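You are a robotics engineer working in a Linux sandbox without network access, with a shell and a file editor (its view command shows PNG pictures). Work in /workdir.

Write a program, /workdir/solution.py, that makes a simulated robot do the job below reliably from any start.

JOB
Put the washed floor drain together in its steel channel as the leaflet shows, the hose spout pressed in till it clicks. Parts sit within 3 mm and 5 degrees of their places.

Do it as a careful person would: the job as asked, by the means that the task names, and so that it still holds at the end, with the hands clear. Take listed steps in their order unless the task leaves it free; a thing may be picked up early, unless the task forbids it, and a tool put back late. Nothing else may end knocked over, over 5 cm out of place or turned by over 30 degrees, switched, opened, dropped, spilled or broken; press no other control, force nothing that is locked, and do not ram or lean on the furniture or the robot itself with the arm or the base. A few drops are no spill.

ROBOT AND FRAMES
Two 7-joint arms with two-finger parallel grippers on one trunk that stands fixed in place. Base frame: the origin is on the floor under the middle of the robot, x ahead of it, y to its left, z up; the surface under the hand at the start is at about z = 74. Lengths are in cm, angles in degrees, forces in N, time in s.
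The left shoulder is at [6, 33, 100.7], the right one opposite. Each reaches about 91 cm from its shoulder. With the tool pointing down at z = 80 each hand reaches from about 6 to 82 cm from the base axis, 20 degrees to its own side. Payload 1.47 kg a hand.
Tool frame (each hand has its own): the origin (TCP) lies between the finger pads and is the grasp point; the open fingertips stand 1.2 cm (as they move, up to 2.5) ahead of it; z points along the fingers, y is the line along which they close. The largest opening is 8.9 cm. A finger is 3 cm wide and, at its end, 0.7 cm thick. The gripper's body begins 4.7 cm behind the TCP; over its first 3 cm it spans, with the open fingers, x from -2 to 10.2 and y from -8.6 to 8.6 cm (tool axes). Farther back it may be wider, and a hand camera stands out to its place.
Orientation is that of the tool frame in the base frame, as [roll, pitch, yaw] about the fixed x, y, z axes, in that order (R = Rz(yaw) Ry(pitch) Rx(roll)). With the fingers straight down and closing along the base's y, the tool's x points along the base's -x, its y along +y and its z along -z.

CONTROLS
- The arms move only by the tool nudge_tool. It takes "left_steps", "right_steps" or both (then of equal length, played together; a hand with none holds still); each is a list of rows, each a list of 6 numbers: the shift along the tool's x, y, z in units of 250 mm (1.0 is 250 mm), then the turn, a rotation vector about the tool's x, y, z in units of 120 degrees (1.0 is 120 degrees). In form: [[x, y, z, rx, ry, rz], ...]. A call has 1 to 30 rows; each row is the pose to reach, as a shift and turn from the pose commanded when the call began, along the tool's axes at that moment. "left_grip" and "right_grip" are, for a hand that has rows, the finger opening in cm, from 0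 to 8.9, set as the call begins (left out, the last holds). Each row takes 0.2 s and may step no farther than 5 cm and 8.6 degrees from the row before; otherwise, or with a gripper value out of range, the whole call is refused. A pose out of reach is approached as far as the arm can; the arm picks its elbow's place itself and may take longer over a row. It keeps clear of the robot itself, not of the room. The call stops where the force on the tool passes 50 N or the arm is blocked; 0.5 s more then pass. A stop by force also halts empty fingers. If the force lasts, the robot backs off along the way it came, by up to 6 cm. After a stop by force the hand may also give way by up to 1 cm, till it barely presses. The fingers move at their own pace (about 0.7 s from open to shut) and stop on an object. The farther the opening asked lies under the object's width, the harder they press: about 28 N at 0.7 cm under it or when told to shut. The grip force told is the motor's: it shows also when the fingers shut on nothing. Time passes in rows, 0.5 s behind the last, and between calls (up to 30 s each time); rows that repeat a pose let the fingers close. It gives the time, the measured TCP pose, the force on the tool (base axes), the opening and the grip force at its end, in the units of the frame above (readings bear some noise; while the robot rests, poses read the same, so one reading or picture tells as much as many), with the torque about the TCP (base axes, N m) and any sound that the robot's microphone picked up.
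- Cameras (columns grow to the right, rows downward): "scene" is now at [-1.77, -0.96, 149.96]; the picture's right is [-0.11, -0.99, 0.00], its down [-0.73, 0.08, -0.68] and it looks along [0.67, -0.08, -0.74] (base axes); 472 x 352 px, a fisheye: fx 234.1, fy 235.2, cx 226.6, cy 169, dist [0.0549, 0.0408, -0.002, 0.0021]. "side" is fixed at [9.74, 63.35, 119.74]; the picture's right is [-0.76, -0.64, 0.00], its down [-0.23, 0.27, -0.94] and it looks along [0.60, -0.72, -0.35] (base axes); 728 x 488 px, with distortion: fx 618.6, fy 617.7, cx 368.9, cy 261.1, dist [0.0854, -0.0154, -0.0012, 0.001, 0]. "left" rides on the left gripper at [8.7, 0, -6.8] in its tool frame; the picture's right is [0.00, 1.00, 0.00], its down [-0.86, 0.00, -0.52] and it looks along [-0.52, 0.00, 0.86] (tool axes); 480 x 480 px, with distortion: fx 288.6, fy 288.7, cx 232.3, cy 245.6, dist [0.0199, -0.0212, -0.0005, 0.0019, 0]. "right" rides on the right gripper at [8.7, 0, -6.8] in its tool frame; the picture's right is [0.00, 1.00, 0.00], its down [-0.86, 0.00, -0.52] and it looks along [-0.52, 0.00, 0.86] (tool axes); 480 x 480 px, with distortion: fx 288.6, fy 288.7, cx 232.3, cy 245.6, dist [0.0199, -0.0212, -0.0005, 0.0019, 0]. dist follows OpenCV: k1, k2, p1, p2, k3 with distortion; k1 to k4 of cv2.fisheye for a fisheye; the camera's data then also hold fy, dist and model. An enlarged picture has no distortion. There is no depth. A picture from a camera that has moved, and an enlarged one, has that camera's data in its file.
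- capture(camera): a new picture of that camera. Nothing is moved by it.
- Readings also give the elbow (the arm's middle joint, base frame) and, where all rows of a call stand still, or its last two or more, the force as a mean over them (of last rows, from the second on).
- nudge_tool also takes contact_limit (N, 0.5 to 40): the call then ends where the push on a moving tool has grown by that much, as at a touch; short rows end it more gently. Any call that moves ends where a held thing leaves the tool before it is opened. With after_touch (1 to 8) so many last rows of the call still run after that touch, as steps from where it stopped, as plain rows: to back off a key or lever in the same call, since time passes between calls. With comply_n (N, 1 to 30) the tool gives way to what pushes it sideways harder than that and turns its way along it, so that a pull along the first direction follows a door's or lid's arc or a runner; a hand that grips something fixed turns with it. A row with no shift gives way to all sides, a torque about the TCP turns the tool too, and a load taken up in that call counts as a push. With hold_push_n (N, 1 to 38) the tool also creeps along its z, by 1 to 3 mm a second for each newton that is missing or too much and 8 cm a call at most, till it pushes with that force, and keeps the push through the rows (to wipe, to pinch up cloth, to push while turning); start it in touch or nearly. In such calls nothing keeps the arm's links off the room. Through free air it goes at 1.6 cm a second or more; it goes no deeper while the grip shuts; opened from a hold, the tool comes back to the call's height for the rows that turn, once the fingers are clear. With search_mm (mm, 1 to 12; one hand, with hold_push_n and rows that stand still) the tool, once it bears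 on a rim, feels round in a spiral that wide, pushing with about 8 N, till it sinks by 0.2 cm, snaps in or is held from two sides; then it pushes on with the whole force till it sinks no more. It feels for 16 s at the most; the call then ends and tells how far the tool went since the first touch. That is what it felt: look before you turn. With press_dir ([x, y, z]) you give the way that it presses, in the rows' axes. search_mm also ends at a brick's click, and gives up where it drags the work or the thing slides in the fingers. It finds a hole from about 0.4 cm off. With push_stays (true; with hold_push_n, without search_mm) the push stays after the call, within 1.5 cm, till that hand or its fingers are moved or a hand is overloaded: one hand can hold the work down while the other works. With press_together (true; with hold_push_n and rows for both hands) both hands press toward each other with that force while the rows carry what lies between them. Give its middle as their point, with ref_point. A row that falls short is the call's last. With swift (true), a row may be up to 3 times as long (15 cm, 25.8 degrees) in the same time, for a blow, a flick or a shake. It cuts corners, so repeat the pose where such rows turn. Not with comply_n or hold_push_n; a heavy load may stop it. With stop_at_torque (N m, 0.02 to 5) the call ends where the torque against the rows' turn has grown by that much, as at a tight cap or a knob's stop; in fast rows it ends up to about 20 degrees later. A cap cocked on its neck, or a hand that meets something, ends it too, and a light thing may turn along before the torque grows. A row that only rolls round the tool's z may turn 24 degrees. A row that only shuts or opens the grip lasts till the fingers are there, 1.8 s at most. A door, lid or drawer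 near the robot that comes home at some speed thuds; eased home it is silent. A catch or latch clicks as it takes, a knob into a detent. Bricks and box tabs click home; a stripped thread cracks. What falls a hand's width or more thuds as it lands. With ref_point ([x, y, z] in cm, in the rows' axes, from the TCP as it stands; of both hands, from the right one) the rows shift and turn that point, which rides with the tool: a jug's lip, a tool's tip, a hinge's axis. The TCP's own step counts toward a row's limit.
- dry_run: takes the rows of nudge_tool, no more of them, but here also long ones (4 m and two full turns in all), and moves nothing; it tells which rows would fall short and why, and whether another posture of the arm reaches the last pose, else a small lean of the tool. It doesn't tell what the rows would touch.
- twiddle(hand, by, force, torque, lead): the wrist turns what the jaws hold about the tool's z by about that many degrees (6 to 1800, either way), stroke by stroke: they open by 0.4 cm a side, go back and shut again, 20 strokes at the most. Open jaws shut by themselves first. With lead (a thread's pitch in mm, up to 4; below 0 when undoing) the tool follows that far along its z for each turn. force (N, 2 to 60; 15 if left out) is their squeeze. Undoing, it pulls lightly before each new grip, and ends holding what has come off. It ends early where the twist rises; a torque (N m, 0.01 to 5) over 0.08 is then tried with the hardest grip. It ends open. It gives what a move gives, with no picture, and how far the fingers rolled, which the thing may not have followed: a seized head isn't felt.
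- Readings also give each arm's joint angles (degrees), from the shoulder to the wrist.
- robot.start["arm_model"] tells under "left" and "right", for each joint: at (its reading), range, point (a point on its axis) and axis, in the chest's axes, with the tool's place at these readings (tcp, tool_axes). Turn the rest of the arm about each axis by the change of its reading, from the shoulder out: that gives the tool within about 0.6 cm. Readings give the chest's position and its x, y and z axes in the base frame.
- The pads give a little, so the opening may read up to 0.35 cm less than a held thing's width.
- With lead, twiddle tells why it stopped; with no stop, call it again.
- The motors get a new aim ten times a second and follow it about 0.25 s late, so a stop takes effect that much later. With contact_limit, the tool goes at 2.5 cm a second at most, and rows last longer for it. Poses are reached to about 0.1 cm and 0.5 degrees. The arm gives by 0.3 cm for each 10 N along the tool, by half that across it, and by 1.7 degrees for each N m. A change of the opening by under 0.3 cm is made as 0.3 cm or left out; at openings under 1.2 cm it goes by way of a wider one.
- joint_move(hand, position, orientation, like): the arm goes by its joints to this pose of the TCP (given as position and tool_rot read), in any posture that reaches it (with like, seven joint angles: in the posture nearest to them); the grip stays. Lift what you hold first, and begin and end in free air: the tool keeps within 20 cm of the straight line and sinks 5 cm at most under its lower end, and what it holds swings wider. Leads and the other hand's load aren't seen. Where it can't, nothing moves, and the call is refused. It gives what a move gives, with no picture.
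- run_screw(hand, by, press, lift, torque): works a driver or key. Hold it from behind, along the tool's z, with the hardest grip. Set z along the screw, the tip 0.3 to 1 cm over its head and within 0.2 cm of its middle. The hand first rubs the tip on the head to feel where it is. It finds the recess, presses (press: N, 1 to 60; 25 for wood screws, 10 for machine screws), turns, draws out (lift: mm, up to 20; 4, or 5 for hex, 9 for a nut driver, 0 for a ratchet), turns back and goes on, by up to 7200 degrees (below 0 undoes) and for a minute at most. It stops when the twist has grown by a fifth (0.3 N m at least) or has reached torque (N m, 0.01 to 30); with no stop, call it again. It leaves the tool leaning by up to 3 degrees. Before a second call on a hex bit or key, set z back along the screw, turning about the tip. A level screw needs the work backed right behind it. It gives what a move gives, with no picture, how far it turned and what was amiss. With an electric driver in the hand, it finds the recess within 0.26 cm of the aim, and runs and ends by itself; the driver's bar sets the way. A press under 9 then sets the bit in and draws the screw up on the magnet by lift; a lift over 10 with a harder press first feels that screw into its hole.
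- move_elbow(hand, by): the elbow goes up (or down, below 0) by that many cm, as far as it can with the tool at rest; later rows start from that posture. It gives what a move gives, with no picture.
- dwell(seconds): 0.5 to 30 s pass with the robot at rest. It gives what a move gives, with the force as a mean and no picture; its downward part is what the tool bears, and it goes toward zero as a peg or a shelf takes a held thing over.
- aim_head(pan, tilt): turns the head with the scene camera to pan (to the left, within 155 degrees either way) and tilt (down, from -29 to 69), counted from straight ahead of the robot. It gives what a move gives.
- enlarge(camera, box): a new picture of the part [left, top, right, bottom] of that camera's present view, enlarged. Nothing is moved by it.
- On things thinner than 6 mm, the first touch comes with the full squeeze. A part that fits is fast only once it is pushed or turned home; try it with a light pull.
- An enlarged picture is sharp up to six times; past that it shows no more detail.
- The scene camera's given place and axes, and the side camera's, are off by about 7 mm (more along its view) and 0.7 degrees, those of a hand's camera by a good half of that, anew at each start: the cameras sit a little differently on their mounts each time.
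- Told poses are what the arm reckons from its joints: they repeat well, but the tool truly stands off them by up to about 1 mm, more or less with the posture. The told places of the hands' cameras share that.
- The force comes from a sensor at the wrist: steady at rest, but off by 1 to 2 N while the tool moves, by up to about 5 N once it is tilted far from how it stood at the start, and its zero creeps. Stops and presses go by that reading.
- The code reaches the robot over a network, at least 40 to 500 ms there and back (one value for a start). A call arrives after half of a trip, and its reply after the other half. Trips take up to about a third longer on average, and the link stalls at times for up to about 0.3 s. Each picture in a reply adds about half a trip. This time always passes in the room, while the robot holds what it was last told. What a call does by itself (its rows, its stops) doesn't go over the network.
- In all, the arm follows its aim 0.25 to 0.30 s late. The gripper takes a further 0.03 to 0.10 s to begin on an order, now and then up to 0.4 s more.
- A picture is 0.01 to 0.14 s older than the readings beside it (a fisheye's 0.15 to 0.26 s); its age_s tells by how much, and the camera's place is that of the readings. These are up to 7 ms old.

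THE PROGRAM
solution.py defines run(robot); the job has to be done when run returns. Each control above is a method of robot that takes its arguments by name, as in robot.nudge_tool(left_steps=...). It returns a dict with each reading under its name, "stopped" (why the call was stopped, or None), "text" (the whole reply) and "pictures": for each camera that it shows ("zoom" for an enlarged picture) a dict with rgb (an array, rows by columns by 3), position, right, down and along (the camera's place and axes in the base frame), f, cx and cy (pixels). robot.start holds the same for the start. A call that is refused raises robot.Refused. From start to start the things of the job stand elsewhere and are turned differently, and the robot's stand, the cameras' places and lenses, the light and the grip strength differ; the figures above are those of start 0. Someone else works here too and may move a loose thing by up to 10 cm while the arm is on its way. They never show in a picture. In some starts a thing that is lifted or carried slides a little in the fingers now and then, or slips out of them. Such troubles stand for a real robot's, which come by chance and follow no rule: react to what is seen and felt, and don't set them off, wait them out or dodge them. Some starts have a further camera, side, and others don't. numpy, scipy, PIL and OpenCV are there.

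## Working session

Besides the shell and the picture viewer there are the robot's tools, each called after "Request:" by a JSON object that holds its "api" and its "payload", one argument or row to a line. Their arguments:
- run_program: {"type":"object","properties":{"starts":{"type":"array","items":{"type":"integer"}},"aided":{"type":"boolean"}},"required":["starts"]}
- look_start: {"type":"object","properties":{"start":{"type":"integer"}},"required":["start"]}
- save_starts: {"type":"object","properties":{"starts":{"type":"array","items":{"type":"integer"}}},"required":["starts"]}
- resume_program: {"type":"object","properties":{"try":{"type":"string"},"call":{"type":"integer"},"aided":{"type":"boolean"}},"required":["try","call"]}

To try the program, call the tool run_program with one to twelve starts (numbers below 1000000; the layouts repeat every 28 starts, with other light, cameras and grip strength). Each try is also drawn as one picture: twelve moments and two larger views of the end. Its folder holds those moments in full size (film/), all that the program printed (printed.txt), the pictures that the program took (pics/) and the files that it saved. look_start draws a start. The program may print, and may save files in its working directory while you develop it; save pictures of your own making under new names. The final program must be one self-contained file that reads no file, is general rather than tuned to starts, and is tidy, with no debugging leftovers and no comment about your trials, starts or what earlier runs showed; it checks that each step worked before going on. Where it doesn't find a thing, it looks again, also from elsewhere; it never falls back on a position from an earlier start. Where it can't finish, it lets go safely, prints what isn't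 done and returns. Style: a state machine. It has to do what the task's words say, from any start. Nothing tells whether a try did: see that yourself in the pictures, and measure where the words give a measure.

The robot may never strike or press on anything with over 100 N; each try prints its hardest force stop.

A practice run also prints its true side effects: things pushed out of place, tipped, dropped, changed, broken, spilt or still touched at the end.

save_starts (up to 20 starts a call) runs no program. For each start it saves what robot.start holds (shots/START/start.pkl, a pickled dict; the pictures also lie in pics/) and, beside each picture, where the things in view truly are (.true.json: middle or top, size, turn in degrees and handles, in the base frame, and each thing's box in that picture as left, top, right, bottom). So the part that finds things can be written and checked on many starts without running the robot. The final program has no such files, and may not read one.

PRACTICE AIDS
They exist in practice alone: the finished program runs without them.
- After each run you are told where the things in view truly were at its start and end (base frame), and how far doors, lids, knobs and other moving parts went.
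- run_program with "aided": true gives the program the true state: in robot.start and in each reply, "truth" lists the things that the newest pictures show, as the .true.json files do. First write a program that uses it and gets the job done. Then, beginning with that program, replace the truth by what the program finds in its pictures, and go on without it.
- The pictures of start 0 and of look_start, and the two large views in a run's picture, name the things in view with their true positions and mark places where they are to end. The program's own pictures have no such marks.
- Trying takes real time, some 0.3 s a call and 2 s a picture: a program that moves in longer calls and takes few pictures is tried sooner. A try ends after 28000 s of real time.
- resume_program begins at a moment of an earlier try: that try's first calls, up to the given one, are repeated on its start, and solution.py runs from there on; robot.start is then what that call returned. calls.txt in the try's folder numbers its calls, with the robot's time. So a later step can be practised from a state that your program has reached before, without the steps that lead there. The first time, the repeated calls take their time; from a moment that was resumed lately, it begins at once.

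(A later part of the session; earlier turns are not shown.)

```bash
cd /workdir; cat dev/src/10_geometry* dev/src/20_gripper* dev/src/25_parts*
```

```text
"""Puts the floor drain together: seal, odour trap, dip tube, hair basket, two combs, grate, spout.

Every thing is known by its shape. The hand cameras find it, a planner chooses hand and grip, and a
state machine takes each part through find, pick, (hand over,) seat, check and press.
Lengths are in cm, angles in degrees, forces in N; a pose is a 4 x 4 matrix.
"""
import re
from dataclasses import dataclass, field, replace
from enum import Enum, auto
from functools import cached_property, lru_cache, partial
from itertools import product

import cv2
import numpy as np
from numpy.linalg import inv, norm
from scipy.optimize import least_squares
from scipy.spatial import cKDTree
from scipy.spatial.distance import cdist
from scipy.spatial.transform import Rotation

# ---------------------------------------------------------------- geometry

UP = np.array([0.0, 0.0, 1.0])
SIDES = (-1, 1)


def pose(R=np.eye(3), p=(0, 0, 0)):
    T = np.eye(4)
    T[:3, :3], T[:3, 3] = R, p
    return T


def shift(*p):
    return pose(p=np.ravel(p))


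def turn(axis, angle):
    return pose(Rotation.from_euler(axis, angle, degrees=True).as_matrix())


def twist(v):
    """The pose that shifts by v[:3] and turns by the rotation vector v[3:] (radians)."""
    return pose(Rotation.from_rotvec(v[3:]).as_matrix(), v[:3])


def put(T, points):
    """Points in the frame that T is given in; T may be a stack of poses."""
    points = np.asarray(points, float)
    origin = T[..., :3, 3] if points.ndim == 1 else T[..., None, :3, 3]
    return points @ np.swapaxes(T[..., :3, :3], -1, -2) + origin


def unit(v):
    return v / np.maximum(norm(v, axis=-1, keepdims=True), 1e-9)


def angle_between(a, b):
    return np.degrees(np.arccos(np.clip((unit(a) * unit(b)).sum(-1), -1, 1)))


def rotation_vector(A, B):
    """The turn from pose A to pose B, in degrees about A's axes."""
    return Rotation.from_matrix(A[:3, :3].T @ B[:3, :3]).as_rotvec(degrees=True)


def apart(A, B):
    """The distance and the angle between two poses."""
    return np.array([norm(A[:3, 3] - B[:3, 3]), norm(rotation_vector(A, B))])


def heading_of(T):
    return np.degrees(np.arctan2(T[1, 0], T[0, 0]))


def flattened(T):
    """A pose with its tilt taken out."""
    return shift(T[:3, 3]) @ turn('z', heading_of(T))


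def line(A, B, step, angle):
    """Poses on the straight way from A to B, at most step and angle apart; A is left out."""
    move, spin = B[:3, 3] - A[:3, 3], np.radians(rotation_vector(A, B))
    count = int((apart(A, B) / (step, angle)).max()) + 1
    return [shift(move * t) @ A @ twist(np.r_[0, 0, 0, spin * t]) for t in np.arange(1, count + 1) / count]


@lru_cache(None)
def aim(heading, lean=0):
    """A tool that points down with its camera toward heading, the fingers leaning that way too."""
    return turn('z', heading) @ turn('y', -lean) @ turn('x', 180)


def steps(a, b, spacing):
    return np.linspace(a, b, int(np.ceil(np.max(np.abs(np.subtract(b, a))) / spacing)) + 1)


# ---------------------------------------------------------------- shapes

def block(x, y, z0, z1, at=(0, 0), bore=0):
    return at[0] - x, at[1] - y, z0, at[0] + x, at[1] + y, z1, bore


def rectangle(x, y, z, at=(0, 0)):
    corners = [(at[0] + a * x, at[1] + b * y, z) for a, b in ((-1, -1), (1, -1), (1, 1), (-1, 1))]
    return list(zip(corners, corners[1:] + corners[:1]))


def uprights(x, y, z0, z1, at=(0, 0)):
    return [(a, (*a[:2], z1)) for a, _ in rectangle(x, y, z0, at)]


class Shape:
    """A body made of a (radius, height) profile turned about z and of blocks.

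    lines are its straight edges; echoes are the shifts along x at which these nearly match themselves.
    """

    def __init__(self, profile=(), blocks=(), lines=(), spacing=0.25, echoes=()):
        self.echoes = echoes
        profile = np.array(profile, float).reshape(-1, 2)
        self.segments = np.c_[profile[:-1], profile[1:]]
        self.blocks = np.array(blocks, float).reshape(-1, 7)
        self.cloud = np.vstack(list(self._surface(spacing)))
        self.tree = cKDTree(self.cloud)
        self.middle, self.half = (self.cloud.min(0) + self.cloud.max(0)) / 2, np.ptp(self.cloud, axis=0) / 2
        self.radius = norm(self.cloud - self.middle, axis=1).max()
        self.sparse = self.cloud[np.unique(np.round(self.cloud / 0.8), axis=0, return_index=True)[1]]
        a = np.radians(np.arange(0, 360, 7.5))
        edges = [(np.c_[r * np.cos(a), r * np.sin(a), z + 0 * a], np.c_[-np.sin(a), np.cos(a), 0 * a])
                 for r, z in np.unique(profile, axis=0) if r > 0]
        edges += [self._line(*ends, 1.75 * spacing) for ends in np.array(lines, float)]
        self.edges = [np.vstack(column) for column in zip(*edges)]

    def _surface(self, spacing):
        for r0, z0, r1, z1 in self.segments:
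            for r, z in steps((r0, z0), (r1, z1), spacing):
                a = np.linspace(0, 2 * np.pi, int(2 * np.pi * r / spacing) + 1, endpoint=False)
                yield np.c_[r * np.cos(a), r * np.sin(a), z + 0 * a]
        for b in self.blocks:
            grid = np.stack(np.meshgrid(*[steps(b[i], b[i + 3], spacing) for i in range(3)]), -1).reshape(-1, 3)
            yield grid[((grid == b[:3]) | (grid == b[3:6])).any(1) & (norm(grid[:, :2], axis=1) >= b[6])]

    @staticmethod
    def _line(a, b, spacing):
        n = max(2, int(norm(b - a) / spacing))
        return a + (np.arange(n)[:, None] + 0.5) / n * (b - a), np.tile(unit(b - a), (n, 1))

    def outline(self, eye):
        """The edge points that show from eye, with their tangents."""
        edges = [self.edges]
        for r0, z0, r1, z1 in self.segments:
            if z1 - z0 > 0.35:
                grazing = (r0 + (r1 - r0) / (z1 - z0) * (eye[2] - z0)) / max(norm(eye[:2]), 1e-6)
                for side in SIDES if abs(grazing) < 1 else ():
                    a = np.arctan2(eye[1], eye[0]) + side * np.arccos(grazing)
                    ends = np.array([(r * np.cos(a), r * np.sin(a), z) for r, z in ((r0, z0), (r1, z1))])
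                    edges.append(self._line(*ends, 0.25))
        points, tangents = (np.vstack(column) for column in zip(*edges))
        shown = self.cast(eye, unit(points - eye)) > norm(points - eye, axis=1) - 0.08
        return points[shown], tangents[shown]

    def room(self, centres, radii, limit):
        """How far each ball stays from the surface, told up to limit."""
        room = np.full(radii.shape, float(limit))
        near = (np.abs(centres - self.middle) - self.half).max(-1) < radii + limit
        for group in (near & (radii < 1.05), near & (radii >= 1.05)):
            if group.any():
                distance = self.tree.query(centres[group], distance_upper_bound=radii[group].max() + limit, eps=0.03)[0]
                room[group] = np.minimum(distance - radii[group], limit)
        return room

    def cast(self, eye, rays):
        """How far each ray from eye goes till it meets the body."""
        (x, y, z), (u, v, w) = eye, rays.T[..., None]
        r0, z0, r1, z1 = self.segments.T
        flat = np.abs(z1 - z0) < 1e-3
        with np.errstate(all='ignore'):
            t = (z0[flat] - z) / w
            r = np.hypot(x + t * u, y + t * v)
            hits = [np.where((r - r0[flat]) * (r - r1[flat]) <= 0, t, -1)]
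            slope = ((r1 - r0) / (z1 - z0))[~flat]
            r = r0[~flat] + slope * (z - z0[~flat])
            a, b, c = u * u + v * v - (slope * w) ** 2, x * u + y * v - r * slope * w, x * x + y * y - r * r
            for side in SIDES:
                t = (side * np.sqrt(b * b - a * c) - b) / a
                hits.append(np.where((z + t * w - z0[~flat]) * (z + t * w - z1[~flat]) <= 0, t, -1))
            near, far = -np.inf, np.inf
            for i, d in enumerate((u, v, w)):
                t0, t1 = (self.blocks[:, i] - eye[i]) / d, (self.blocks[:, i + 3] - eye[i]) / d
                near, far = np.maximum(near, np.minimum(t0, t1)), np.minimum(far, np.maximum(t0, t1))
            hits.append(np.where((near < far) & (np.hypot(x + near * u, y + near * v) >= self.blocks[:, 6]), near, -1))
        hits = np.hstack(hits)
        return np.where(hits > 0, hits, np.inf).min(1)


def channel_shape():
    lines = (rectangle(15, 6, 10.65) + rectangle(15, 6, 7.05) + uprights(15, 6, 7.05, 10.65)
             + rectangle(14.85, 5.85, 10.65) + rectangle(14.6, 5.6, 10.35) + rectangle(13.75, 5.6, 7.45))
    blocks = [block(15, 6, 7.05, 7.45, bore=4.8)]
    for s in SIDES:
        blocks += [block(15, 0.075, 7.05, 10.65, (0, s * 5.925)), block(15, 0.2, 7.05, 10.35, (0, s * 5.8)),
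                   block(0.075, 6, 7.05, 10.65, (s * 14.925, 0)), block(0.2, 6, 7.05, 10.35, (s * 14.8, 0)),
                   block(0.625, 6, 7.05, 9.95, (s * 14.375, 0))]
        lines += [((s * x, -5.6, 9.95), (s * x, 5.6, 9.95)) for x in (13.75, 14.6)]
    for s, t in product(SIDES, SIDES):
        blocks += [block(0.4, 0.4, 0, 7.05, (s * 12.5, t * 4.7)), block(1.15, 1.15, 0, 0.8, (s * 12.5, t * 4.7))]
        for side in SIDES:
            inner, outer = s * 8.8 + side * 0.745, s * 8.8 + side * 1.03
            lines += [((inner, t * 5.1, 7.45), (inner, t * 5.1, 9.35)), ((outer, t * 5.1, 7.45), (outer, t * 5.1, 9.6))]
    sump = [(2.85, 4.85), (2.85, 0.75), (2.45, 0.75), (2.45, 5.1), (2.6, 5.25), (4.8, 5.25), (4.8, 7.45)]
    return Shape([(5.2, 7.05), (5.2, 4.85)] + sump, blocks, lines)


def comb_shape():
    blocks = [block(0.7, 5.55, 0, 0.28), block(0.7, 1, 0, 2.25)]
    lines = (rectangle(0.7, 5.55, 0) + uprights(0.7, 5.55, 0, 2.05)
             + rectangle(0.7, 1, 2.25) + uprights(0.7, 1, 0.28, 2.25))
    for s in SIDES:
        blocks.append(block(0.7, 0.175, 0, 2.05, (0, s * 5.375)))
        lines += rectangle(0.7, 0.175, 2.05, (0, s * 5.375))
        for x in (-0.7, 0.7):
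            lines += [((x, s, 0.28), (x, s * 5.2, 0.28)), ((x, s * 5.2, 0.28), (x, s * 5.2, 2.05))]
        blocks += [block(0.13, 0.13, 0, 1.95, (0, s * (1.5 + 0.64 * i))) for i in range(6)]
    return Shape((), blocks, lines)


def grate_shape():
    lines = rectangle(14.52, 5.52, 0.3) + rectangle(14.52, 5.52, 0)
    for s, t, i, edge in product(SIDES, SIDES, range(10), (-0.21, 0.21)):
        x = s * (3.2 + 1.05 * i) + edge
        lines.append(((x, t * 1.7, 0.3), (x, t * 3.2, 0.3)))
    collar = [(2, 0.3), (2, 1.9), (1.9, 2), (1.65, 2), (1.5, 1.85), (1.5, 0)]
    return Shape(collar, [block(14.52, 5.52, 0, 0.3, bore=1.5)], lines, echoes=(-2.1, -1.05, 1.05, 2.1))


CHANNEL, COMB, GRATE = channel_shape(), comb_shape(), grate_shape()
SEAL = Shape([(2.1, 0), (2.3, 0), (2.4, 0.1), (2.4, 1.6), (2.9, 1.6), (2.9, 2.3), (2.8, 2.4), (2.3, 2.4), (2.1, 2.2),
              (2.1, 0)])
TRAP = Shape([(0, 0), (1.9, 0), (2.05, 0.15), (2.05, 4.4), (2.7, 4.4), (2.7, 5.16), (2.6, 5.26), (1.96, 5.26),
              (1.76, 5.06), (1.76, 0.3), (0, 0.3)])
TUBE = Shape([(0.9, 0), (1.2, 0), (1.2, 2.3), (1.7, 3.2), (1.7, 4), (2.6, 4), (2.6, 4.7), (2.5, 4.8), (1.7, 4.8),
              (1.5, 4.6), (1.5, 3.2), (0.9, 2.3), (0.9, 0)])
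BASKET = Shape([(0, 0), (1.45, 0), (1.45, 0.75), (2.7, 0.75), (2.7, 1.8), (2.46, 1.8), (2.46, 0.93), (1.2, 0.93),
                (1.2, 0.2), (0.38, 0.2), (0.38, 1.72), (0.7, 1.72), (0.7, 2.6), (0.6, 2.7), (0, 2.7)])
SPOUT = Shape([(0.9, 0), (1.3, 0), (1.45, 0.15), (1.45, 1.2), (2.1, 1.2), (2.1, 1.9), (1.9, 2.1), (1.55, 2.1),
               (1.45, 3.3), (1.3, 4.5), (1.15, 5.7), (0.9, 5.7), (0.9, 0)])
LEAFLET = Shape((), [block(14.85, 21, -0.3, 0)], rectangle(14.85, 21, 0), spacing=0.6)


# ---------------------------------------------------------------- the gripper

WIDEST = 8.9


def fingertip(width):
    """How far the fingertips stand ahead of the tool's origin at this opening."""
    return np.sqrt(30.25 - (width / 2 - 0.9) ** 2) - 3


@lru_cache(None)
def gripper(width):
    """The gripper, its camera and the wrist as balls (x, y, z, radius) in the tool's frame."""
    tip, half = fingertip(width), width / 2
    elbow = np.interp(width, (0, 5.8, 8.9), (4.2, 6.7, 7.7)), np.interp(width, (0, 5.8, 8.9), (-4, -5.4, -6.8))
    rods = [((0.5, 0, -9), (0, 0, -14), 3.4), ((0, 0, -15), (0, 0, -26), 4.1), ((3.5, 0, -13), (8, 0, -9), 1),
            ((-4.3, -1, -9.5), (-4.3, 1, -9.5), 1.7), ((-4.3, -1, -11), (-4.3, 1, -11), 1.7),
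            ((8.7, 0, -7.7), (8.7, 0, -9), 2.1), ((0.5, -3.3, -8.5), (0.5, 3.3, -8.5), 2.9)]
    rods += [((x, -4.4, -5.5), (x, 4.4, -5.5), 1) for x in (-1.3, 0.5, 2.3)]
    for s in SIDES:
        pad, backing = s * (half + 0.33), s * (half + 0.87)
        rods += [((x, pad, tip - 0.34), (x, pad, tip - 3.8), 0.33) for x in (-1.2, -0.6, 0, 0.6, 1.2)]
        rods += [((-1.25, s * (half + y), tip - 0.12), (1.25, s * (half + y), tip - 0.12), 0.12) for y in (0.12, 0.54)]
        rods += [((x, backing, tip - 1), (x, backing, tip - 3.8), 0.43) for x in (-0.4, 0.4)]
        rods += [((x, s * (half + 0.8), tip - 4.5), (x, s * elbow[0], elbow[1]), 0.85) for x in (-0.6, 0.6)]
    return np.array([(*p, r) for a, b, r in rods for p in steps(a, b, max(r, 0.5))])


def fingertips(heading, lean, width):
    """The tool's pose in which the fingertips bear on a level surface at the origin."""
    return aim(heading, lean) @ shift(1.15 * bool(lean), 0, -fingertip(width))


def pad_margin(points, width):
    """How far the pads, closed to this width, could be off before their edges met one of these points."""
    x, y, z = np.abs(points[:, 0]), np.abs(points[:, 1]) - width / 2, points[:, 2] - fingertip(width)
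    margin = np.hypot(np.maximum(x - 1.15, 0), np.maximum(z + 0.4, 0)) - 0.4
    return margin[(y > 0.12) & (y < 0.8)].min(initial=np.inf)


def sweep(*widths):
    return np.vstack([gripper(round(width, 1)) for width in widths])


def dots(points, radius=0):
    return np.c_[points, np.full(len(points), radius)]


def placed(balls, T):
    """Balls carried along to pose T, or to each of a stack of poses."""
    centres = put(T, balls[:, :3])
    return np.concatenate([centres, np.broadcast_to(balls[:, 3:], centres.shape[:-1] + (1,))], -1)


def gap(a, b):
    return (cdist(a[:, :3], b[:, :3]) - a[:, 3:] - b[:, 3]).min()


# ---------------------------------------------------------------- the parts and how to hold them

@dataclass
class Hold:
    """A place to pinch a part: the pads close along frame's y onto its origin; lean 0 comes down frame's z."""
    frame: np.ndarray
    width: float
    leans: tuple = range(-165, 181, 15)
    final: bool = False
    cost: float = 0
    margin: float = 0.25        # what the pads' edges have to keep from the rest of the part
    depths: tuple = (1.4, 1, 0.7, 0.45, 0.25)
    asides: tuple = (0, -0.7, 0.7, -1.15, 1.15)


@dataclass
class Grip:
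    """The tool's pose in a part's frame, with the part's width there; a final grip may bring it to its seat."""
    pose: np.ndarray
    width: float
    final: bool = False
    cost: float = 0
    swivel: float = 0           # by how much the closing fingers turn the part on the spot

    @property
    def opening(self):
        return min(WIDEST, self.width + 1.8 + abs(self.swivel) / 14)


def distinct(grips, count, usable=lambda grip: True):
    """The first few usable grips that differ from each other."""
    chosen = []
    for grip in grips:
        if len(chosen) == count:
            break
        if all((apart(grip.pose, other.pose) > (1.2, 10)).any() for other in chosen) and usable(grip):
            chosen.append(grip)
    return chosen


@dataclass(eq=False)
class Kind:
    name: str
    shape: Shape
    colour: str
    tilts: tuple                # the tilts at which it can lie on a level surface
    spin: int = 0               # the turn about z that leaves it alike; 0 if it is round
    seats: tuple = ()           # its poses in the finished drain, in the channel's frame
    holds: tuple = ()
    mouth: float = 0            # how far above its seat it first meets its guide
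    entry: float = 0            # how far above its seat the fingers may let go of it
    pusher: tuple = None        # the opening and the height at which the fingertips can push it home
    clicks: bool = False
    soft: bool = False          # it squashes and falls out if it is gripped from outside
    swivels: tuple = (0,)

    @cached_property
    def spins(self):
        return np.array([turn('z', a) for a in range(0, 360, self.spin or 15)])

    def grounded(self, T):
        """The pose in which, turned like T, it touches the ground with its middle over the origin."""
        return shift(*-put(T, self.shape.middle)[:2], -put(T, self.shape.cloud)[:, 2].min()) @ T

    def resting(self, tilt, heading):
        return self.grounded(turn('z', heading) @ turn('y', tilt))

    @cached_property
    def rests(self):
        """For each tilt, its resting poses at all headings."""
        step = 20 if self.shape.radius < 5 else 7.5
        return [[self.resting(tilt, heading) for heading in np.arange(0, 360 if tilt % 180 else self.spin or 1, step)]
                for tilt in self.tilts]

    @cached_property
    def tumbles(self):
        """Its poses for all the ways in which it may have fallen among other things, in groups."""
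        if self.spin:
            rolls = range(0, 181, 45) if len(self.tilts) > 1 else (0, 15, 30, 48)
            return [[turn('z', heading) @ turn('x', pitch) @ turn('y', roll) @ shift(-self.shape.middle)
                     for heading, pitch in product(range(0, 360, 10), (-22, 0, 22))] for roll in rolls]
        return [[turn('z', heading) @ turn('y', tilt) @ shift(-self.shape.middle)
                 for heading in np.arange(0, 360, 20 / max(np.sin(np.radians(tilt)), 0.05))]
                for tilt in range(0, 181, 18)]

    @cached_property
    def grips(self):
        """All grips that its holds allow, the firmest first."""
        grips = []
        for hold in self.holds:
            for lean, depth, aside in product(hold.leans, hold.depths, hold.asides):
                T = hold.frame @ aim(0, lean) @ shift(aside, 0, depth - fingertip(hold.width))
                final = hold.final and abs(lean) <= 50
                cost = hold.cost + 0.5 * (1.4 - depth) + 0.5 * aside ** 2 + final * (abs(lean) / 30) ** 1.5
                balls = placed(gripper(hold.width), T)
                if (pad_margin(put(inv(T), self.shape.cloud), hold.width) >= hold.margin
                        and self.shape.room(balls[:, :3], balls[:, 3], 0.1).min() > -0.15):
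                    swivels = (0,) if aside else self.swivels
                    grips += [Grip(T, hold.width, final, cost + abs(a) / 15, a) for a in swivels]
        return sorted(grips, key=lambda grip: grip.cost)


TOP = (0, -8, 8, -15, 15, -22, 22, -30, 30, 38, 45, 50)
FLANK = tuple(s * a for s in SIDES for a in range(60, 181, 15))
FOOT = tuple(180 + a for a in TOP)
ACROSS, ON_EDGE = turn('z', 90), turn('x', 90) @ turn('y', 90)

SEAL_HOLDS = (
    *[Hold(shift(0, s * 2.18, 1.9), 1.4, TOP, final=True, margin=-1, asides=(0,)) for s in SIDES],
    *[Hold(shift(0, s * 1.93, 0.4), 0.9, FOOT, margin=-1, asides=(0,)) for s in SIDES])
TRAP_HOLDS = (
    Hold(shift(0, 0, 4.9), 5.4, TOP + FLANK, final=True),
    Hold(shift(0, 0, 2), 4.1, FLANK),
    Hold(shift(0, 0, 0.8), 4.1, FOOT))
TUBE_HOLDS = (
    Hold(shift(0, 0, 4.45), 5.2, TOP + FLANK, final=True),
    Hold(shift(0, 0, 0.7), 2.4, FLANK))
BASKET_HOLDS = (
    Hold(shift(0, 0, 1.35), 5.4, TOP, final=True, depths=(0.7, 0.45, 0.25)),    # deeper in, the rim creeps up the pads
    Hold(shift(0, 0, 1.35), 5.4, FLANK),
    Hold(shift(0, 0, 2.25), 1.4, TOP, final=True, cost=0.8))
COMB_HOLDS = (
    Hold(shift(0, 0, 1.7) @ ACROSS, 1.4, TOP + (60,), final=True),
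    *[Hold(shift(0, 0, 1.5) @ turn('y', a) @ ACROSS, 1.4, TOP, cost=2 + abs(a) / 10) for a in (-22, -12, 12, 22)],
    Hold(shift(0, 5.1, 0.8) @ ACROSS, 1.4, TOP + FOOT, cost=1),
    *[Hold(shift(0, y, 0.2) @ ACROSS, 1.4, FOOT, cost=2, depths=(1, 0.5)) for y in (0, 3.3)],
    *[Hold(shift(0, y, width / 2) @ ON_EDGE, width, TOP, cost=cost, depths=(1, 0.55, 0.25), margin=0.1)
      for y, width, cost in ((-5.1, 2.05, 1), (5.1, 2.05, 1), (-3.3, 1.95, 2), (3.3, 1.95, 2), (0, 2.25, 2))])
GRATE_HOLDS = tuple(Hold(shift(0, 0, 1.4) @ turn('z', a), 4, TOP, final=True) for a in range(0, 180, 15))
SPOUT_HOLDS = (
    Hold(shift(0, 0, 1.65), 4.2, TOP[:5], final=True, depths=(0.3,)),
    Hold(shift(0, 0, 1.55), 4.2, FLANK, depths=(1.4, 1, 0.7), asides=(0, -0.7, 0.7)),
    Hold(shift(0, 0, 0.45), 2.9, FLANK + (-96, 96), cost=1.5, margin=0.3, depths=(1.4, 1)))

KINDS = {kind.name: kind for kind in (
    Kind('leaflet', LEAFLET, 'printed', tilts=(-63,)),
    Kind('channel', CHANNEL, 'grey', tilts=(0,), spin=180),
    Kind('seal', SEAL, 'black', tilts=(0, 72, 180), holds=SEAL_HOLDS, soft=True,
         seats=(shift(0, 0, 3.68),), mouth=1.6, entry=1.15, pusher=(4.4, 2.4)),
    Kind('odour trap', TRAP, 'blue', tilts=(0, 81, 180), holds=TRAP_HOLDS,
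         seats=(shift(0, 0, 1.68),), mouth=4.4, entry=0.8, pusher=(3.9, 5.26)),
    Kind('dip tube', TUBE, 'grey', tilts=(0, 71, 180), holds=TUBE_HOLDS,
         seats=(shift(0, 0, 2.94),), mouth=4, entry=0.9, pusher=(3.6, 4.8)),
    Kind('hair basket', BASKET, 'green', tilts=(0, 90, 156, 180), holds=BASKET_HOLDS,
         seats=(shift(0, 0, 6.99),), mouth=0.75),
    Kind('hair comb', COMB, 'yellow', tilts=(0, 90, 180), spin=180, holds=COMB_HOLDS, swivels=(0, -20, 20, -38, 38),
         seats=(shift(-8.8, 0, 7.47), shift(8.8, 0, 7.47)), mouth=3.2),
    Kind('grate', GRATE, 'grey', tilts=(0,), spin=180, holds=GRATE_HOLDS,
         seats=(shift(0, 0, 10.07),), mouth=0.7),
    Kind('hose spout', SPOUT, 'grey', tilts=(0, 58, 104, 180), holds=SPOUT_HOLDS,
         seats=(shift(0, 0, 10.8),), mouth=1.2, entry=0.4, pusher=(3.3, 2.1), clicks=True),
)}
ORDER = ('seal', 'odour trap', 'dip tube', 'hair basket', 'hair comb', 'hair comb', 'grate', 'hose spout')


@dataclass(eq=False)
class Thing:
    kind: Kind
    pose: np.ndarray = None
    seat: np.ndarray = None     # its place in the channel's frame, once one is taken
    done: bool = False

    @property
    def shape(self):
        return self.kind.shape

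    @property
    def middle(self):
        return put(self.pose, self.shape.middle)

    @property
    def askew(self):
        """Whether it lies neither on its foot nor on its head."""
        return 20 < angle_between(self.pose[:3, 2], UP) < 160

    @property
    def top(self):
        """A few points that lie over its upper parts, level with its highest."""
        points = put(self.pose, self.shape.sparse)
        points = points[points[:, 2] >= np.percentile(points[:, 2], 75) - 0.01]
        points[:, 2] = put(self.pose, self.shape.cloud)[:, 2].max()
        return points[::len(points) // 50 + 1]

    def swivelled(self, angle):
        """Its pose turned about the upright through its middle; a round thing's with its y level."""
        T = shift(self.middle) @ turn('z', angle) @ shift(-self.middle) @ self.pose
        return T if self.kind.spin else T @ turn('z', np.degrees(np.arctan2(-T[2, 1], -T[2, 0])))

    def pinches(self):
        """Grips for when none of its own holds can be had: wherever two upright pads meet it squarely as it lies."""
        T, shape, grips = self.swivelled(0), self.shape, []
        spots = put(T, shape.middle + np.outer((0, -0.65, 0.65), shape.half * (shape.half == shape.half.max())))
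        for spot, heading, lean, depth in product(spots, range(0, 360, 15), range(-36, 61, 12), (1.4, 0.7)):
            tips = inv(T) @ shift(spot) @ turn('z', heading_of(T @ ACROSS)) @ aim(heading, lean) @ shift(0, 0, depth)
            points = put(inv(tips), shape.cloud)
            points = points[(np.abs(points[:, 0]) < 1.55) & (points[:, 2] < 0)]
            if len(points):
                ends, width = (points[:, 1].min(), points[:, 1].max()), np.ptp(points[:, 1])
                points = points[(np.abs(points[:, 0]) < 1.2) & (points[:, 2] < -0.35)]
                contacts = [points[np.abs(points[:, 1] - end) < 0.08, ::2] for end in ends]
                if 1.2 < width < 7.6 and cdist(*contacts).min(initial=np.inf) < 0.3 * width:
                    grips.append(Grip(tips @ shift(0, np.mean(ends), -fingertip(width)), width, cost=5.4 - depth))
        return sorted(grips, key=lambda grip: grip.cost)

    def swept(self, way):
        """The points that it passes through when it is slid along this way, as balls."""
        return dots(np.concatenate([put(shift(p) @ self.pose, self.shape.sparse) for p in steps(0 * way, way, 1)[2:]]))

    def overlaps(self, other):
        points = put(inv(other.pose) @ self.pose, self.shape.sparse)
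        return (other.shape.room(points, np.zeros(len(points)), 1) < 0.3).mean() > 0.1
```

```bash
cd /workdir; cat dev/src/30_vision* 
```

```text
# ---------------------------------------------------------------- seeing

# Warmth and greenness of each colour, counted from the table's own.
TINTS = {'grey': (-0.24, -0.025), 'blue': (-1.2, 0.08), 'green': (-0.24, 0.56), 'yellow': (0.85, 0.34)}
STEEL_WARMTH = (-0.275, -0.22)
# How far (cm) a fit looks for edges, step by step.
WIDE = (0.8, 0.8, 0.6, 0.6, 0.45, 0.45, 0.3)
COARSE = (0.3, 0.2, 0.2, 0.14, 0.1)
FINE = (0.1, 0.07, 0.05, 0.035, 0.025, 0.025)
# How far a fit may stray from its guess: three shifts (cm), three turns (radians).
ON_TABLE = (1, 1, 0.01, 0.003, 0.003, 0.3)
LEVEL = (1, 1, 0.1, 0.003, 0.003, 0.3)
ROUGHLY_LEVEL = (1, 1, 1, 0.02, 0.02, 0.3)
LOOSE = (1, 1, 1, 0.3, 0.3, 0.3)
IN_HAND = (0.5, 0.15, 0.3, 0.05, 0.3, 0.1)
# The likeness and the edge that a hidden pixel counts with.
UNKNOWN = (0.3, 0, 0)


def ramp(x, low, high):
    return np.clip((x - low) / (high - low), 0, 1)


def doubled(x, y):
    """A direction as a vector of twice its angle, so that opposite directions agree."""
    return np.stack([x * x - y * y, 2 * x * y], -1)


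@dataclass
class Camera:
    """What is learnt about a hand's camera: how it sits on its mount and how the table looks to it."""
    mount: np.ndarray = field(default_factory=lambda: np.eye(4))
    table_tint: np.ndarray = None


class View:
    """A pinhole picture, with the balls of the grippers that may hide things in it."""

    def __init__(self, rgb, told, focus, centre, camera, balls):
        self.rgb, self.told, self.focus, self.centre = rgb, told, focus, np.array(centre, float)
        self.camera, self.balls = camera, balls
        self.size = np.array(rgb.shape[1::-1])
        soft = cv2.GaussianBlur(np.sqrt(rgb.astype(np.float32) + 4) * 16, (0, 0), 0.9)
        self.slopes = [cv2.Scharr(soft, cv2.CV_32F, *d) / 32 for d in ((1, 0), (0, 1))]

    @classmethod
    def of(cls, picture, camera, balls):
        axes = Rotation.from_matrix(np.array([picture[k] for k in ('right', 'down', 'along')], float).T)
        told = pose(axes.as_matrix(), picture['position'])
        return cls(picture['rgb'], told, picture['f'], (picture['cx'], picture['cy']), camera, balls)

    @property
    def T(self):
        return self.told @ self.camera.mount

    @property
    def eye(self):
        return self.T[:3, 3]

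    def project(self, points):
        local = put(inv(self.T), points)
        return local[..., :2] / np.maximum(local[..., 2:], 0.1) * self.focus + self.centre

    def rays(self, pixels):
        flat = (pixels - self.centre) / self.focus
        return unit(np.concatenate([flat, np.ones_like(flat[..., :1])], -1)) @ self.T[:3, :3].T

    def scale(self, point):
        """Pixels to the cm at this point."""
        return self.focus / max(put(inv(self.T), point)[2], 1)

    def shrunk(self, factor):
        size = np.round(self.size * min(factor, 1)).astype(int)
        k = size / self.size
        rgb = cv2.resize(self.rgb, tuple(size), interpolation=cv2.INTER_AREA)
        return View(rgb, self.told, self.focus * k.mean(), (self.centre + 0.5) * k - 0.5, self.camera, self.balls)

    def tint(self):
        """Warmth, greenness and brightness of every pixel."""
        r, g, b = np.moveaxis(np.log(cv2.GaussianBlur(self.rgb.astype(np.float32), (0, 0), 0.7) + 8), -1, 0)
        return np.stack([r - b, g - (r + b) / 2], -1), (r + g + b) / 3

    def likeness(self, colour):
        """How well each pixel matches a colour, from 0 to 1."""
        tint, light = self.tint()
        if colour == 'printed':
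            return ramp(cv2.GaussianBlur(np.abs(light - cv2.medianBlur(light, 5)), (0, 0), 2.5), 0.008, 0.025)
        tint, light = tint - self.camera.table_tint, light - np.percentile(light, 70)
        if colour == 'black':
            return ramp(light, -0.6, -1) * ramp(norm(tint - TINTS['grey'], axis=-1), 0.4, 0.25)
        wanted = np.array(TINTS[colour])
        along = tint @ wanted / (wanted @ wanted)
        across = norm(tint - along[..., None] * wanted, axis=-1)
        if colour == 'grey':
            return ramp(along, 0.3, 0.7) * ramp(along, 2.6, 2) * ramp(across, 0.2, 0.12)
        return ramp(along, 0.25, 0.5) * ramp(across, 0.6 * norm(wanted), 0.4 * norm(wanted))

    def unlike(self, steel):
        """How surely each pixel shows something else than these steel things: it lies beside them, or is bluer."""
        warmth, inside = self.tint()[0][..., 0] - self.camera.table_tint[0], self.covered(steel) & ~self.covered()
        usual = np.clip(np.median(warmth[inside]) if inside.any() else 0, *STEEL_WARMTH)
        return np.where(inside, ramp(usual - warmth, 0.01, 0.04), 1)

    def depth(self, shape, T, rays):
        """The distance to a shape along each ray."""
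        return shape.cast(put(inv(T), self.eye), rays.reshape(-1, 3) @ T[:3, :3]).reshape(rays.shape[:-1])

    def covered(self, things=(), seen=None):
        """Which pixels show a gripper or one of these things, unless the seen thing stands before it."""
        mask = np.zeros(self.rgb.shape[:2], np.uint8)
        for ball in self.balls[put(inv(self.T), self.balls[:, :3])[:, 2] > self.balls[:, 3] + 0.5]:
            centre, radius = self.project(ball[:3]), (1.1 * ball[3] + 0.25) * self.scale(ball[:3])
            cv2.circle(mask, tuple(int(v) for v in centre), int(radius) + 1, 1, -1)
        rays = self.rays(np.stack(np.meshgrid(*[np.arange(1, n, 3) for n in self.size]), -1))
        limit = 1e3
        if seen:
            limit = cv2.erode(np.minimum(self.depth(seen.shape, seen.pose, rays), limit), np.ones((5, 5))) - 0.3
        for thing in things:
            hit = (self.depth(thing.shape, thing.pose, rays) < limit).astype(np.uint8)
            mask |= cv2.dilate(cv2.resize(hit, tuple(self.size), interpolation=cv2.INTER_NEAREST), np.ones((3, 3)))
        return mask > 0

    def outline(self, shape, T, others=None):
        """A shape's edge points, their pixels and the normals there; with others, only those in plain sight."""
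        points, tangents = shape.outline(put(inv(T), self.eye))
        points, tangents = put(T, points), tangents @ T[:3, :3].T
        pixels = self.project(points)
        along = (self.project(points + 0.01 * tangents) - pixels) * 100
        keep = norm(along, axis=1) > 0.3 * self.scale(put(T, shape.middle))
        if others is not None:
            keep &= ((pixels > 4) & (pixels < self.size - 5)).all(1)
            keep[keep] = in_sight(self.eye, points[keep], self.balls, others)
        return points[keep], pixels[keep], unit(along[keep]) @ np.array([[0, 1], [-1, 0]])

    def nearest_edges(self, pixels, normals, blur):
        """The offset to the picture's edges along each normal, and how surely there is one within blur pixels."""
        offsets = np.arange(-int(3 * blur + 3), int(3 * blur + 3) + 1)
        at = (pixels[:, None] + offsets[:, None] * normals[:, None]).astype(np.float32)
        gx, gy = (cv2.remap(slope, at[..., 0], at[..., 1], cv2.INTER_LINEAR) for slope in self.slopes)
        nx, ny = normals.T[..., None, None]
        across, along = norm(gx * nx + gy * ny, axis=2), norm(gy * nx - gx * ny, axis=2)
        before, here, after = across[:, :-2], across[:, 1:-1], across[:, 2:]
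        peak = (here > before) & (here >= after) & (here > 2 * along[:, 1:-1])
        offset = offsets[1:-1] + peak * 0.5 * (before - after) / np.minimum(before - 2 * here + after, -1e-6)
        weight = peak * here ** 2 / (here ** 2 + 16) * np.exp(-0.5 * (offset / blur) ** 2)
        total = weight.sum(1)
        return (weight * offset).sum(1) / (total + 1e-9), total / (total + 0.3)


def in_sight(eye, points, balls, things):
    """Which points are hidden from eye by none of the balls and none of the things."""
    rays, distance = unit(points - eye), norm(points - eye, axis=1)
    away = balls[:, :3] - eye
    away, radius = away[norm(away, axis=1) > balls[:, 3]], balls[norm(away, axis=1) > balls[:, 3], 3]
    along = rays @ away.T
    grazed = (away ** 2).sum(1) - along ** 2 < (radius + 0.08) ** 2
    shown = ~(grazed & (along > 0) & (along < distance[:, None])).any(1)
    for thing in things:
        to = put(thing.pose, thing.shape.middle) - eye
        near = shown & (to @ to - (rays @ to) ** 2 < thing.shape.radius ** 2)
        depth = thing.shape.cast(put(inv(thing.pose), eye), rays[near] @ thing.pose[:3, :3])
        shown[near] = depth > distance[near] - 0.1
    return shown


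def fit(shape, T, views, others=(), spread=ON_TABLE, blurs=COARSE + FINE, axes=np.eye(3), camera=None):
    """Draws a pose onto the edges in the views; returns it and how much of its outline the pictures bear out.

    spread counts along axes. If a camera is given, its mount is fitted along with the pose.
    """
    middle, frame = put(T, shape.middle), np.kron(np.eye(4), axes)
    prior = frame @ np.diag(np.r_[spread, [0.5] * 3, [0.01] * 3] ** -2.0) @ frame.T
    x, now, support = np.zeros(12), T, 0
    mount = camera.mount if camera else None
    for blur in blurs:
        H, g, found = prior.copy(), -prior @ x, []
        for view in views:
            points, pixels, normals = view.outline(shape, now, others)
            if len(points) < 12:
                continue
            sigma = max(0.7, blur * view.scale(middle))
            offset, sure = view.nearest_edges(pixels, normals, sigma)
            local = put(inv(view.T), points)
            push = np.c_[normals, -(normals * local[:, :2]).sum(1) / local[:, 2]] * view.focus / local[:, 2:]
            world = push @ view.T[:3, :3].T
            J = np.c_[world, np.cross(points - middle - x[:3], world), -push, -np.cross(local, push)]
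            J[:, 6:] *= camera is not None
            weight = sure * 20 / max(len(points), 100) / sigma ** 2
            H, g = H + J.T @ (J * weight[:, None]), g + J.T @ (weight * offset)
            found.append(sure)
        x += np.linalg.solve(H, g)
        now = shift(middle) @ twist(x[:6]) @ shift(-middle) @ T
        support = np.concatenate(found).mean() if found else 0
        if camera:
            camera.mount = mount @ twist(x[6:])
    return now, support


def best_fit(shape, guesses, views, others, spread, axes=np.eye(3)):
    """The best of the fits from these guesses, reaching near and far for edges; the first one wins a near tie."""
    fits = [fit(shape, T, views, others, spread, blurs + FINE, axes)
            for T, blurs in product(guesses, (COARSE, WIDE + COARSE))]
    best = max(fits, key=lambda result: result[1])[0]
    fits += [fit(shape, best @ shift(x, 0, 0), views, others, spread, axes=axes) for x in shape.echoes]
    return max(fits, key=lambda result: result[1] + 0.01 * (result is fits[0]))


class Matcher:
    """Slides drawings of one kind of thing over a shrunk view, and scores colour and edges together.

    What the other things cover counts as unknown, unless the thing may lie among them or is seen before them.
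    """

    def __init__(self, view, kind, near, others, seen=None, among=False):
        self.shape = kind.shape
        self.view = view = view.shrunk(np.interp(self.shape.radius, (3, 6, 17), (6, 4.5, 2)) / view.scale(near))
        gx, gy = view.slopes
        edges = doubled(gx, gy).sum(2) / ((gx ** 2 + gy ** 2).sum(2) + 25)[..., None]
        self.maps = np.dstack([view.likeness(kind.colour), cv2.GaussianBlur(edges, (0, 0), 0.6)]).astype(np.float32)
        if self.shape is SPOUT:     # the grate is grey as well, and its slots would pass for the spout's ribs
            unlike = view.unlike([thing for thing in others if thing.shape in (CHANNEL, GRATE)])
            self.maps *= np.dstack([unlike] + 2 * [cv2.dilate(unlike, np.ones((3, 3)))])
        self.maps[view.covered(() if among else others, seen)] = UNKNOWN

    def spots(self, area, count):
        """The points of a grid around which the colour is densest."""
        columns, rows = np.moveaxis(self.view.project(area), -1, 0).astype(np.float32)
        seen = cv2.remap(self.maps[..., 0], columns, rows, cv2.INTER_LINEAR)
        sigma = 0.4 * self.shape.radius / norm(area[0, 1] - area[0, 0])
        heap = cv2.GaussianBlur(seen, (0, 0), sigma) - 0.6 * cv2.GaussianBlur(seen, (0, 0), 2 * sigma)
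        peaks = (heap == cv2.dilate(heap, np.ones((2 * int(sigma) + 1,) * 2))) & (heap > 0.06)
        return area[peaks][np.argsort(-heap[peaks])[:count]]

    def match(self, T, reach):
        """The best score for a level shift within reach of pose T, and the pose that has it."""
        view, middle = self.view, put(T, self.shape.middle)
        pixels = view.project(put(T, self.shape.sparse))
        low, high = np.floor(pixels.min(0)).astype(int) - 6, np.ceil(pixels.max(0)).astype(int) + 7
        if (high - low).max() > 250:
            return 0, T
        grid = np.stack(np.meshgrid(*map(np.arange, low, high)), -1)
        inside = np.isfinite(view.depth(self.shape, T, view.rays(grid))).astype(np.float32)
        ring = cv2.dilate(inside, np.ones((5, 5))) - inside
        drawing = np.zeros(inside.shape + (3,), np.float32)
        drawing[..., 0] = inside / (inside.sum() + 1) - ring / (ring.sum() + 1)
        _, pixels, normals = view.outline(self.shape, T)
        column, row = np.clip(np.round(pixels).astype(int) - low, 0, high - low - 1).T
        np.add.at(drawing[..., 1:], (row, column), 1.5 * doubled(*normals.T) / max(len(row), 1))
        margin = int(reach * view.scale(middle))
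        size = tuple(high - low + 2 * margin)
        window = cv2.warpAffine(self.maps, np.c_[np.eye(2), margin - low], size, borderValue=UNKNOWN)
        _, score, _, best = cv2.minMaxLoc(cv2.matchTemplate(window, drawing, cv2.TM_CCORR))
        ray = view.rays(view.project(middle) + best - margin)
        return score, shift(view.eye + ray * (middle - view.eye)[2] / ray[2] - middle) @ T

    def best(self, poses, reach):
        """The best match for a group of poses."""
        matches = sorted((self.match(T, reach) for T in poses), key=lambda match: -match[0])
        return max((self.match(T, 0.2 * self.shape.radius) for _, T in matches[:3]), key=lambda match: match[0])


def judge(kind, T, views, others=()):
    """How well the views bear out a thing at this pose, by colour and by edges."""
    middle, scores = put(T, kind.shape.middle), []
    for view in views:
        shown = len(view.outline(kind.shape, T, others)[0]) / max(len(view.outline(kind.shape, T)[0]), 1)
        if shown > 0.3:
            support = fit(kind.shape, T, [view], others, LOOSE, FINE)[1] * min(shown / 0.7, 1)
            scores.append(Matcher(view, kind, middle, others, Thing(kind, T)).match(T, 0.5)[0] + support)
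    return np.mean(scores) if scores else 0


def search(kind, view, around, reach, others=(), spread=ON_TABLE, count=4):
    """Poses in which a thing may rest within reach of a point, on the level surface through that point."""
    matcher, grid = Matcher(view, kind, around, others), np.arange(-reach, reach, 0.5)
    area = around + np.stack(np.meshgrid(grid, grid, put(kind.rests[0][0], kind.shape.middle)[2]), -1)[:, :, 0]
    matches = [matcher.best(shift(*spot[:2], around[2]) @ rests, 0.5 * kind.shape.radius)
               for spot, rests in product(matcher.spots(area, count), kind.rests)]
    return [best_fit(kind.shape, [T], [view], others, spread)[0] for score, T in matches if score > 0.45]


def search_tumbled(kind, view, middles, reach, others, count=8):
    """Poses in which a thing may lie anyhow, with its middle near one of these points."""
    matcher = Matcher(view, kind, np.mean(middles, axis=0), others, among=True)
    matches = [matcher.best(shift(middle) @ tumbles, reach) for middle, tumbles in product(middles, kind.tumbles)]
    matches = sorted(matches, key=lambda match: -match[0])[:count]
    return [best_fit(kind.shape, [T], [view], others, LOOSE)[0] for _, T in matches]


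def fit_mount(camera, shape, views, poses):
    """Finds the mount that makes a thing's poses in single views agree; returns its pose."""
    corners = shape.middle + shape.half * list(product(SIDES, repeat=3))
    seen = [put(inv(view.T) @ T, corners) for view, T in zip(views, poses)]

    def misfit(x):
        wanted = put(poses[0] @ twist(x[:6]), corners)
        errors = [put(view.told @ twist(x[6:]), points) - wanted for view, points in zip(views, seen)]
        return np.r_[np.ravel(errors), 0.2 * x[6:9], 10 * x[9:]]

    x = least_squares(misfit, np.zeros(12), loss='soft_l1', f_scale=0.1).x
    camera.mount = twist(x[6:])
    return flattened(poses[0] @ twist(x[:6]))
```

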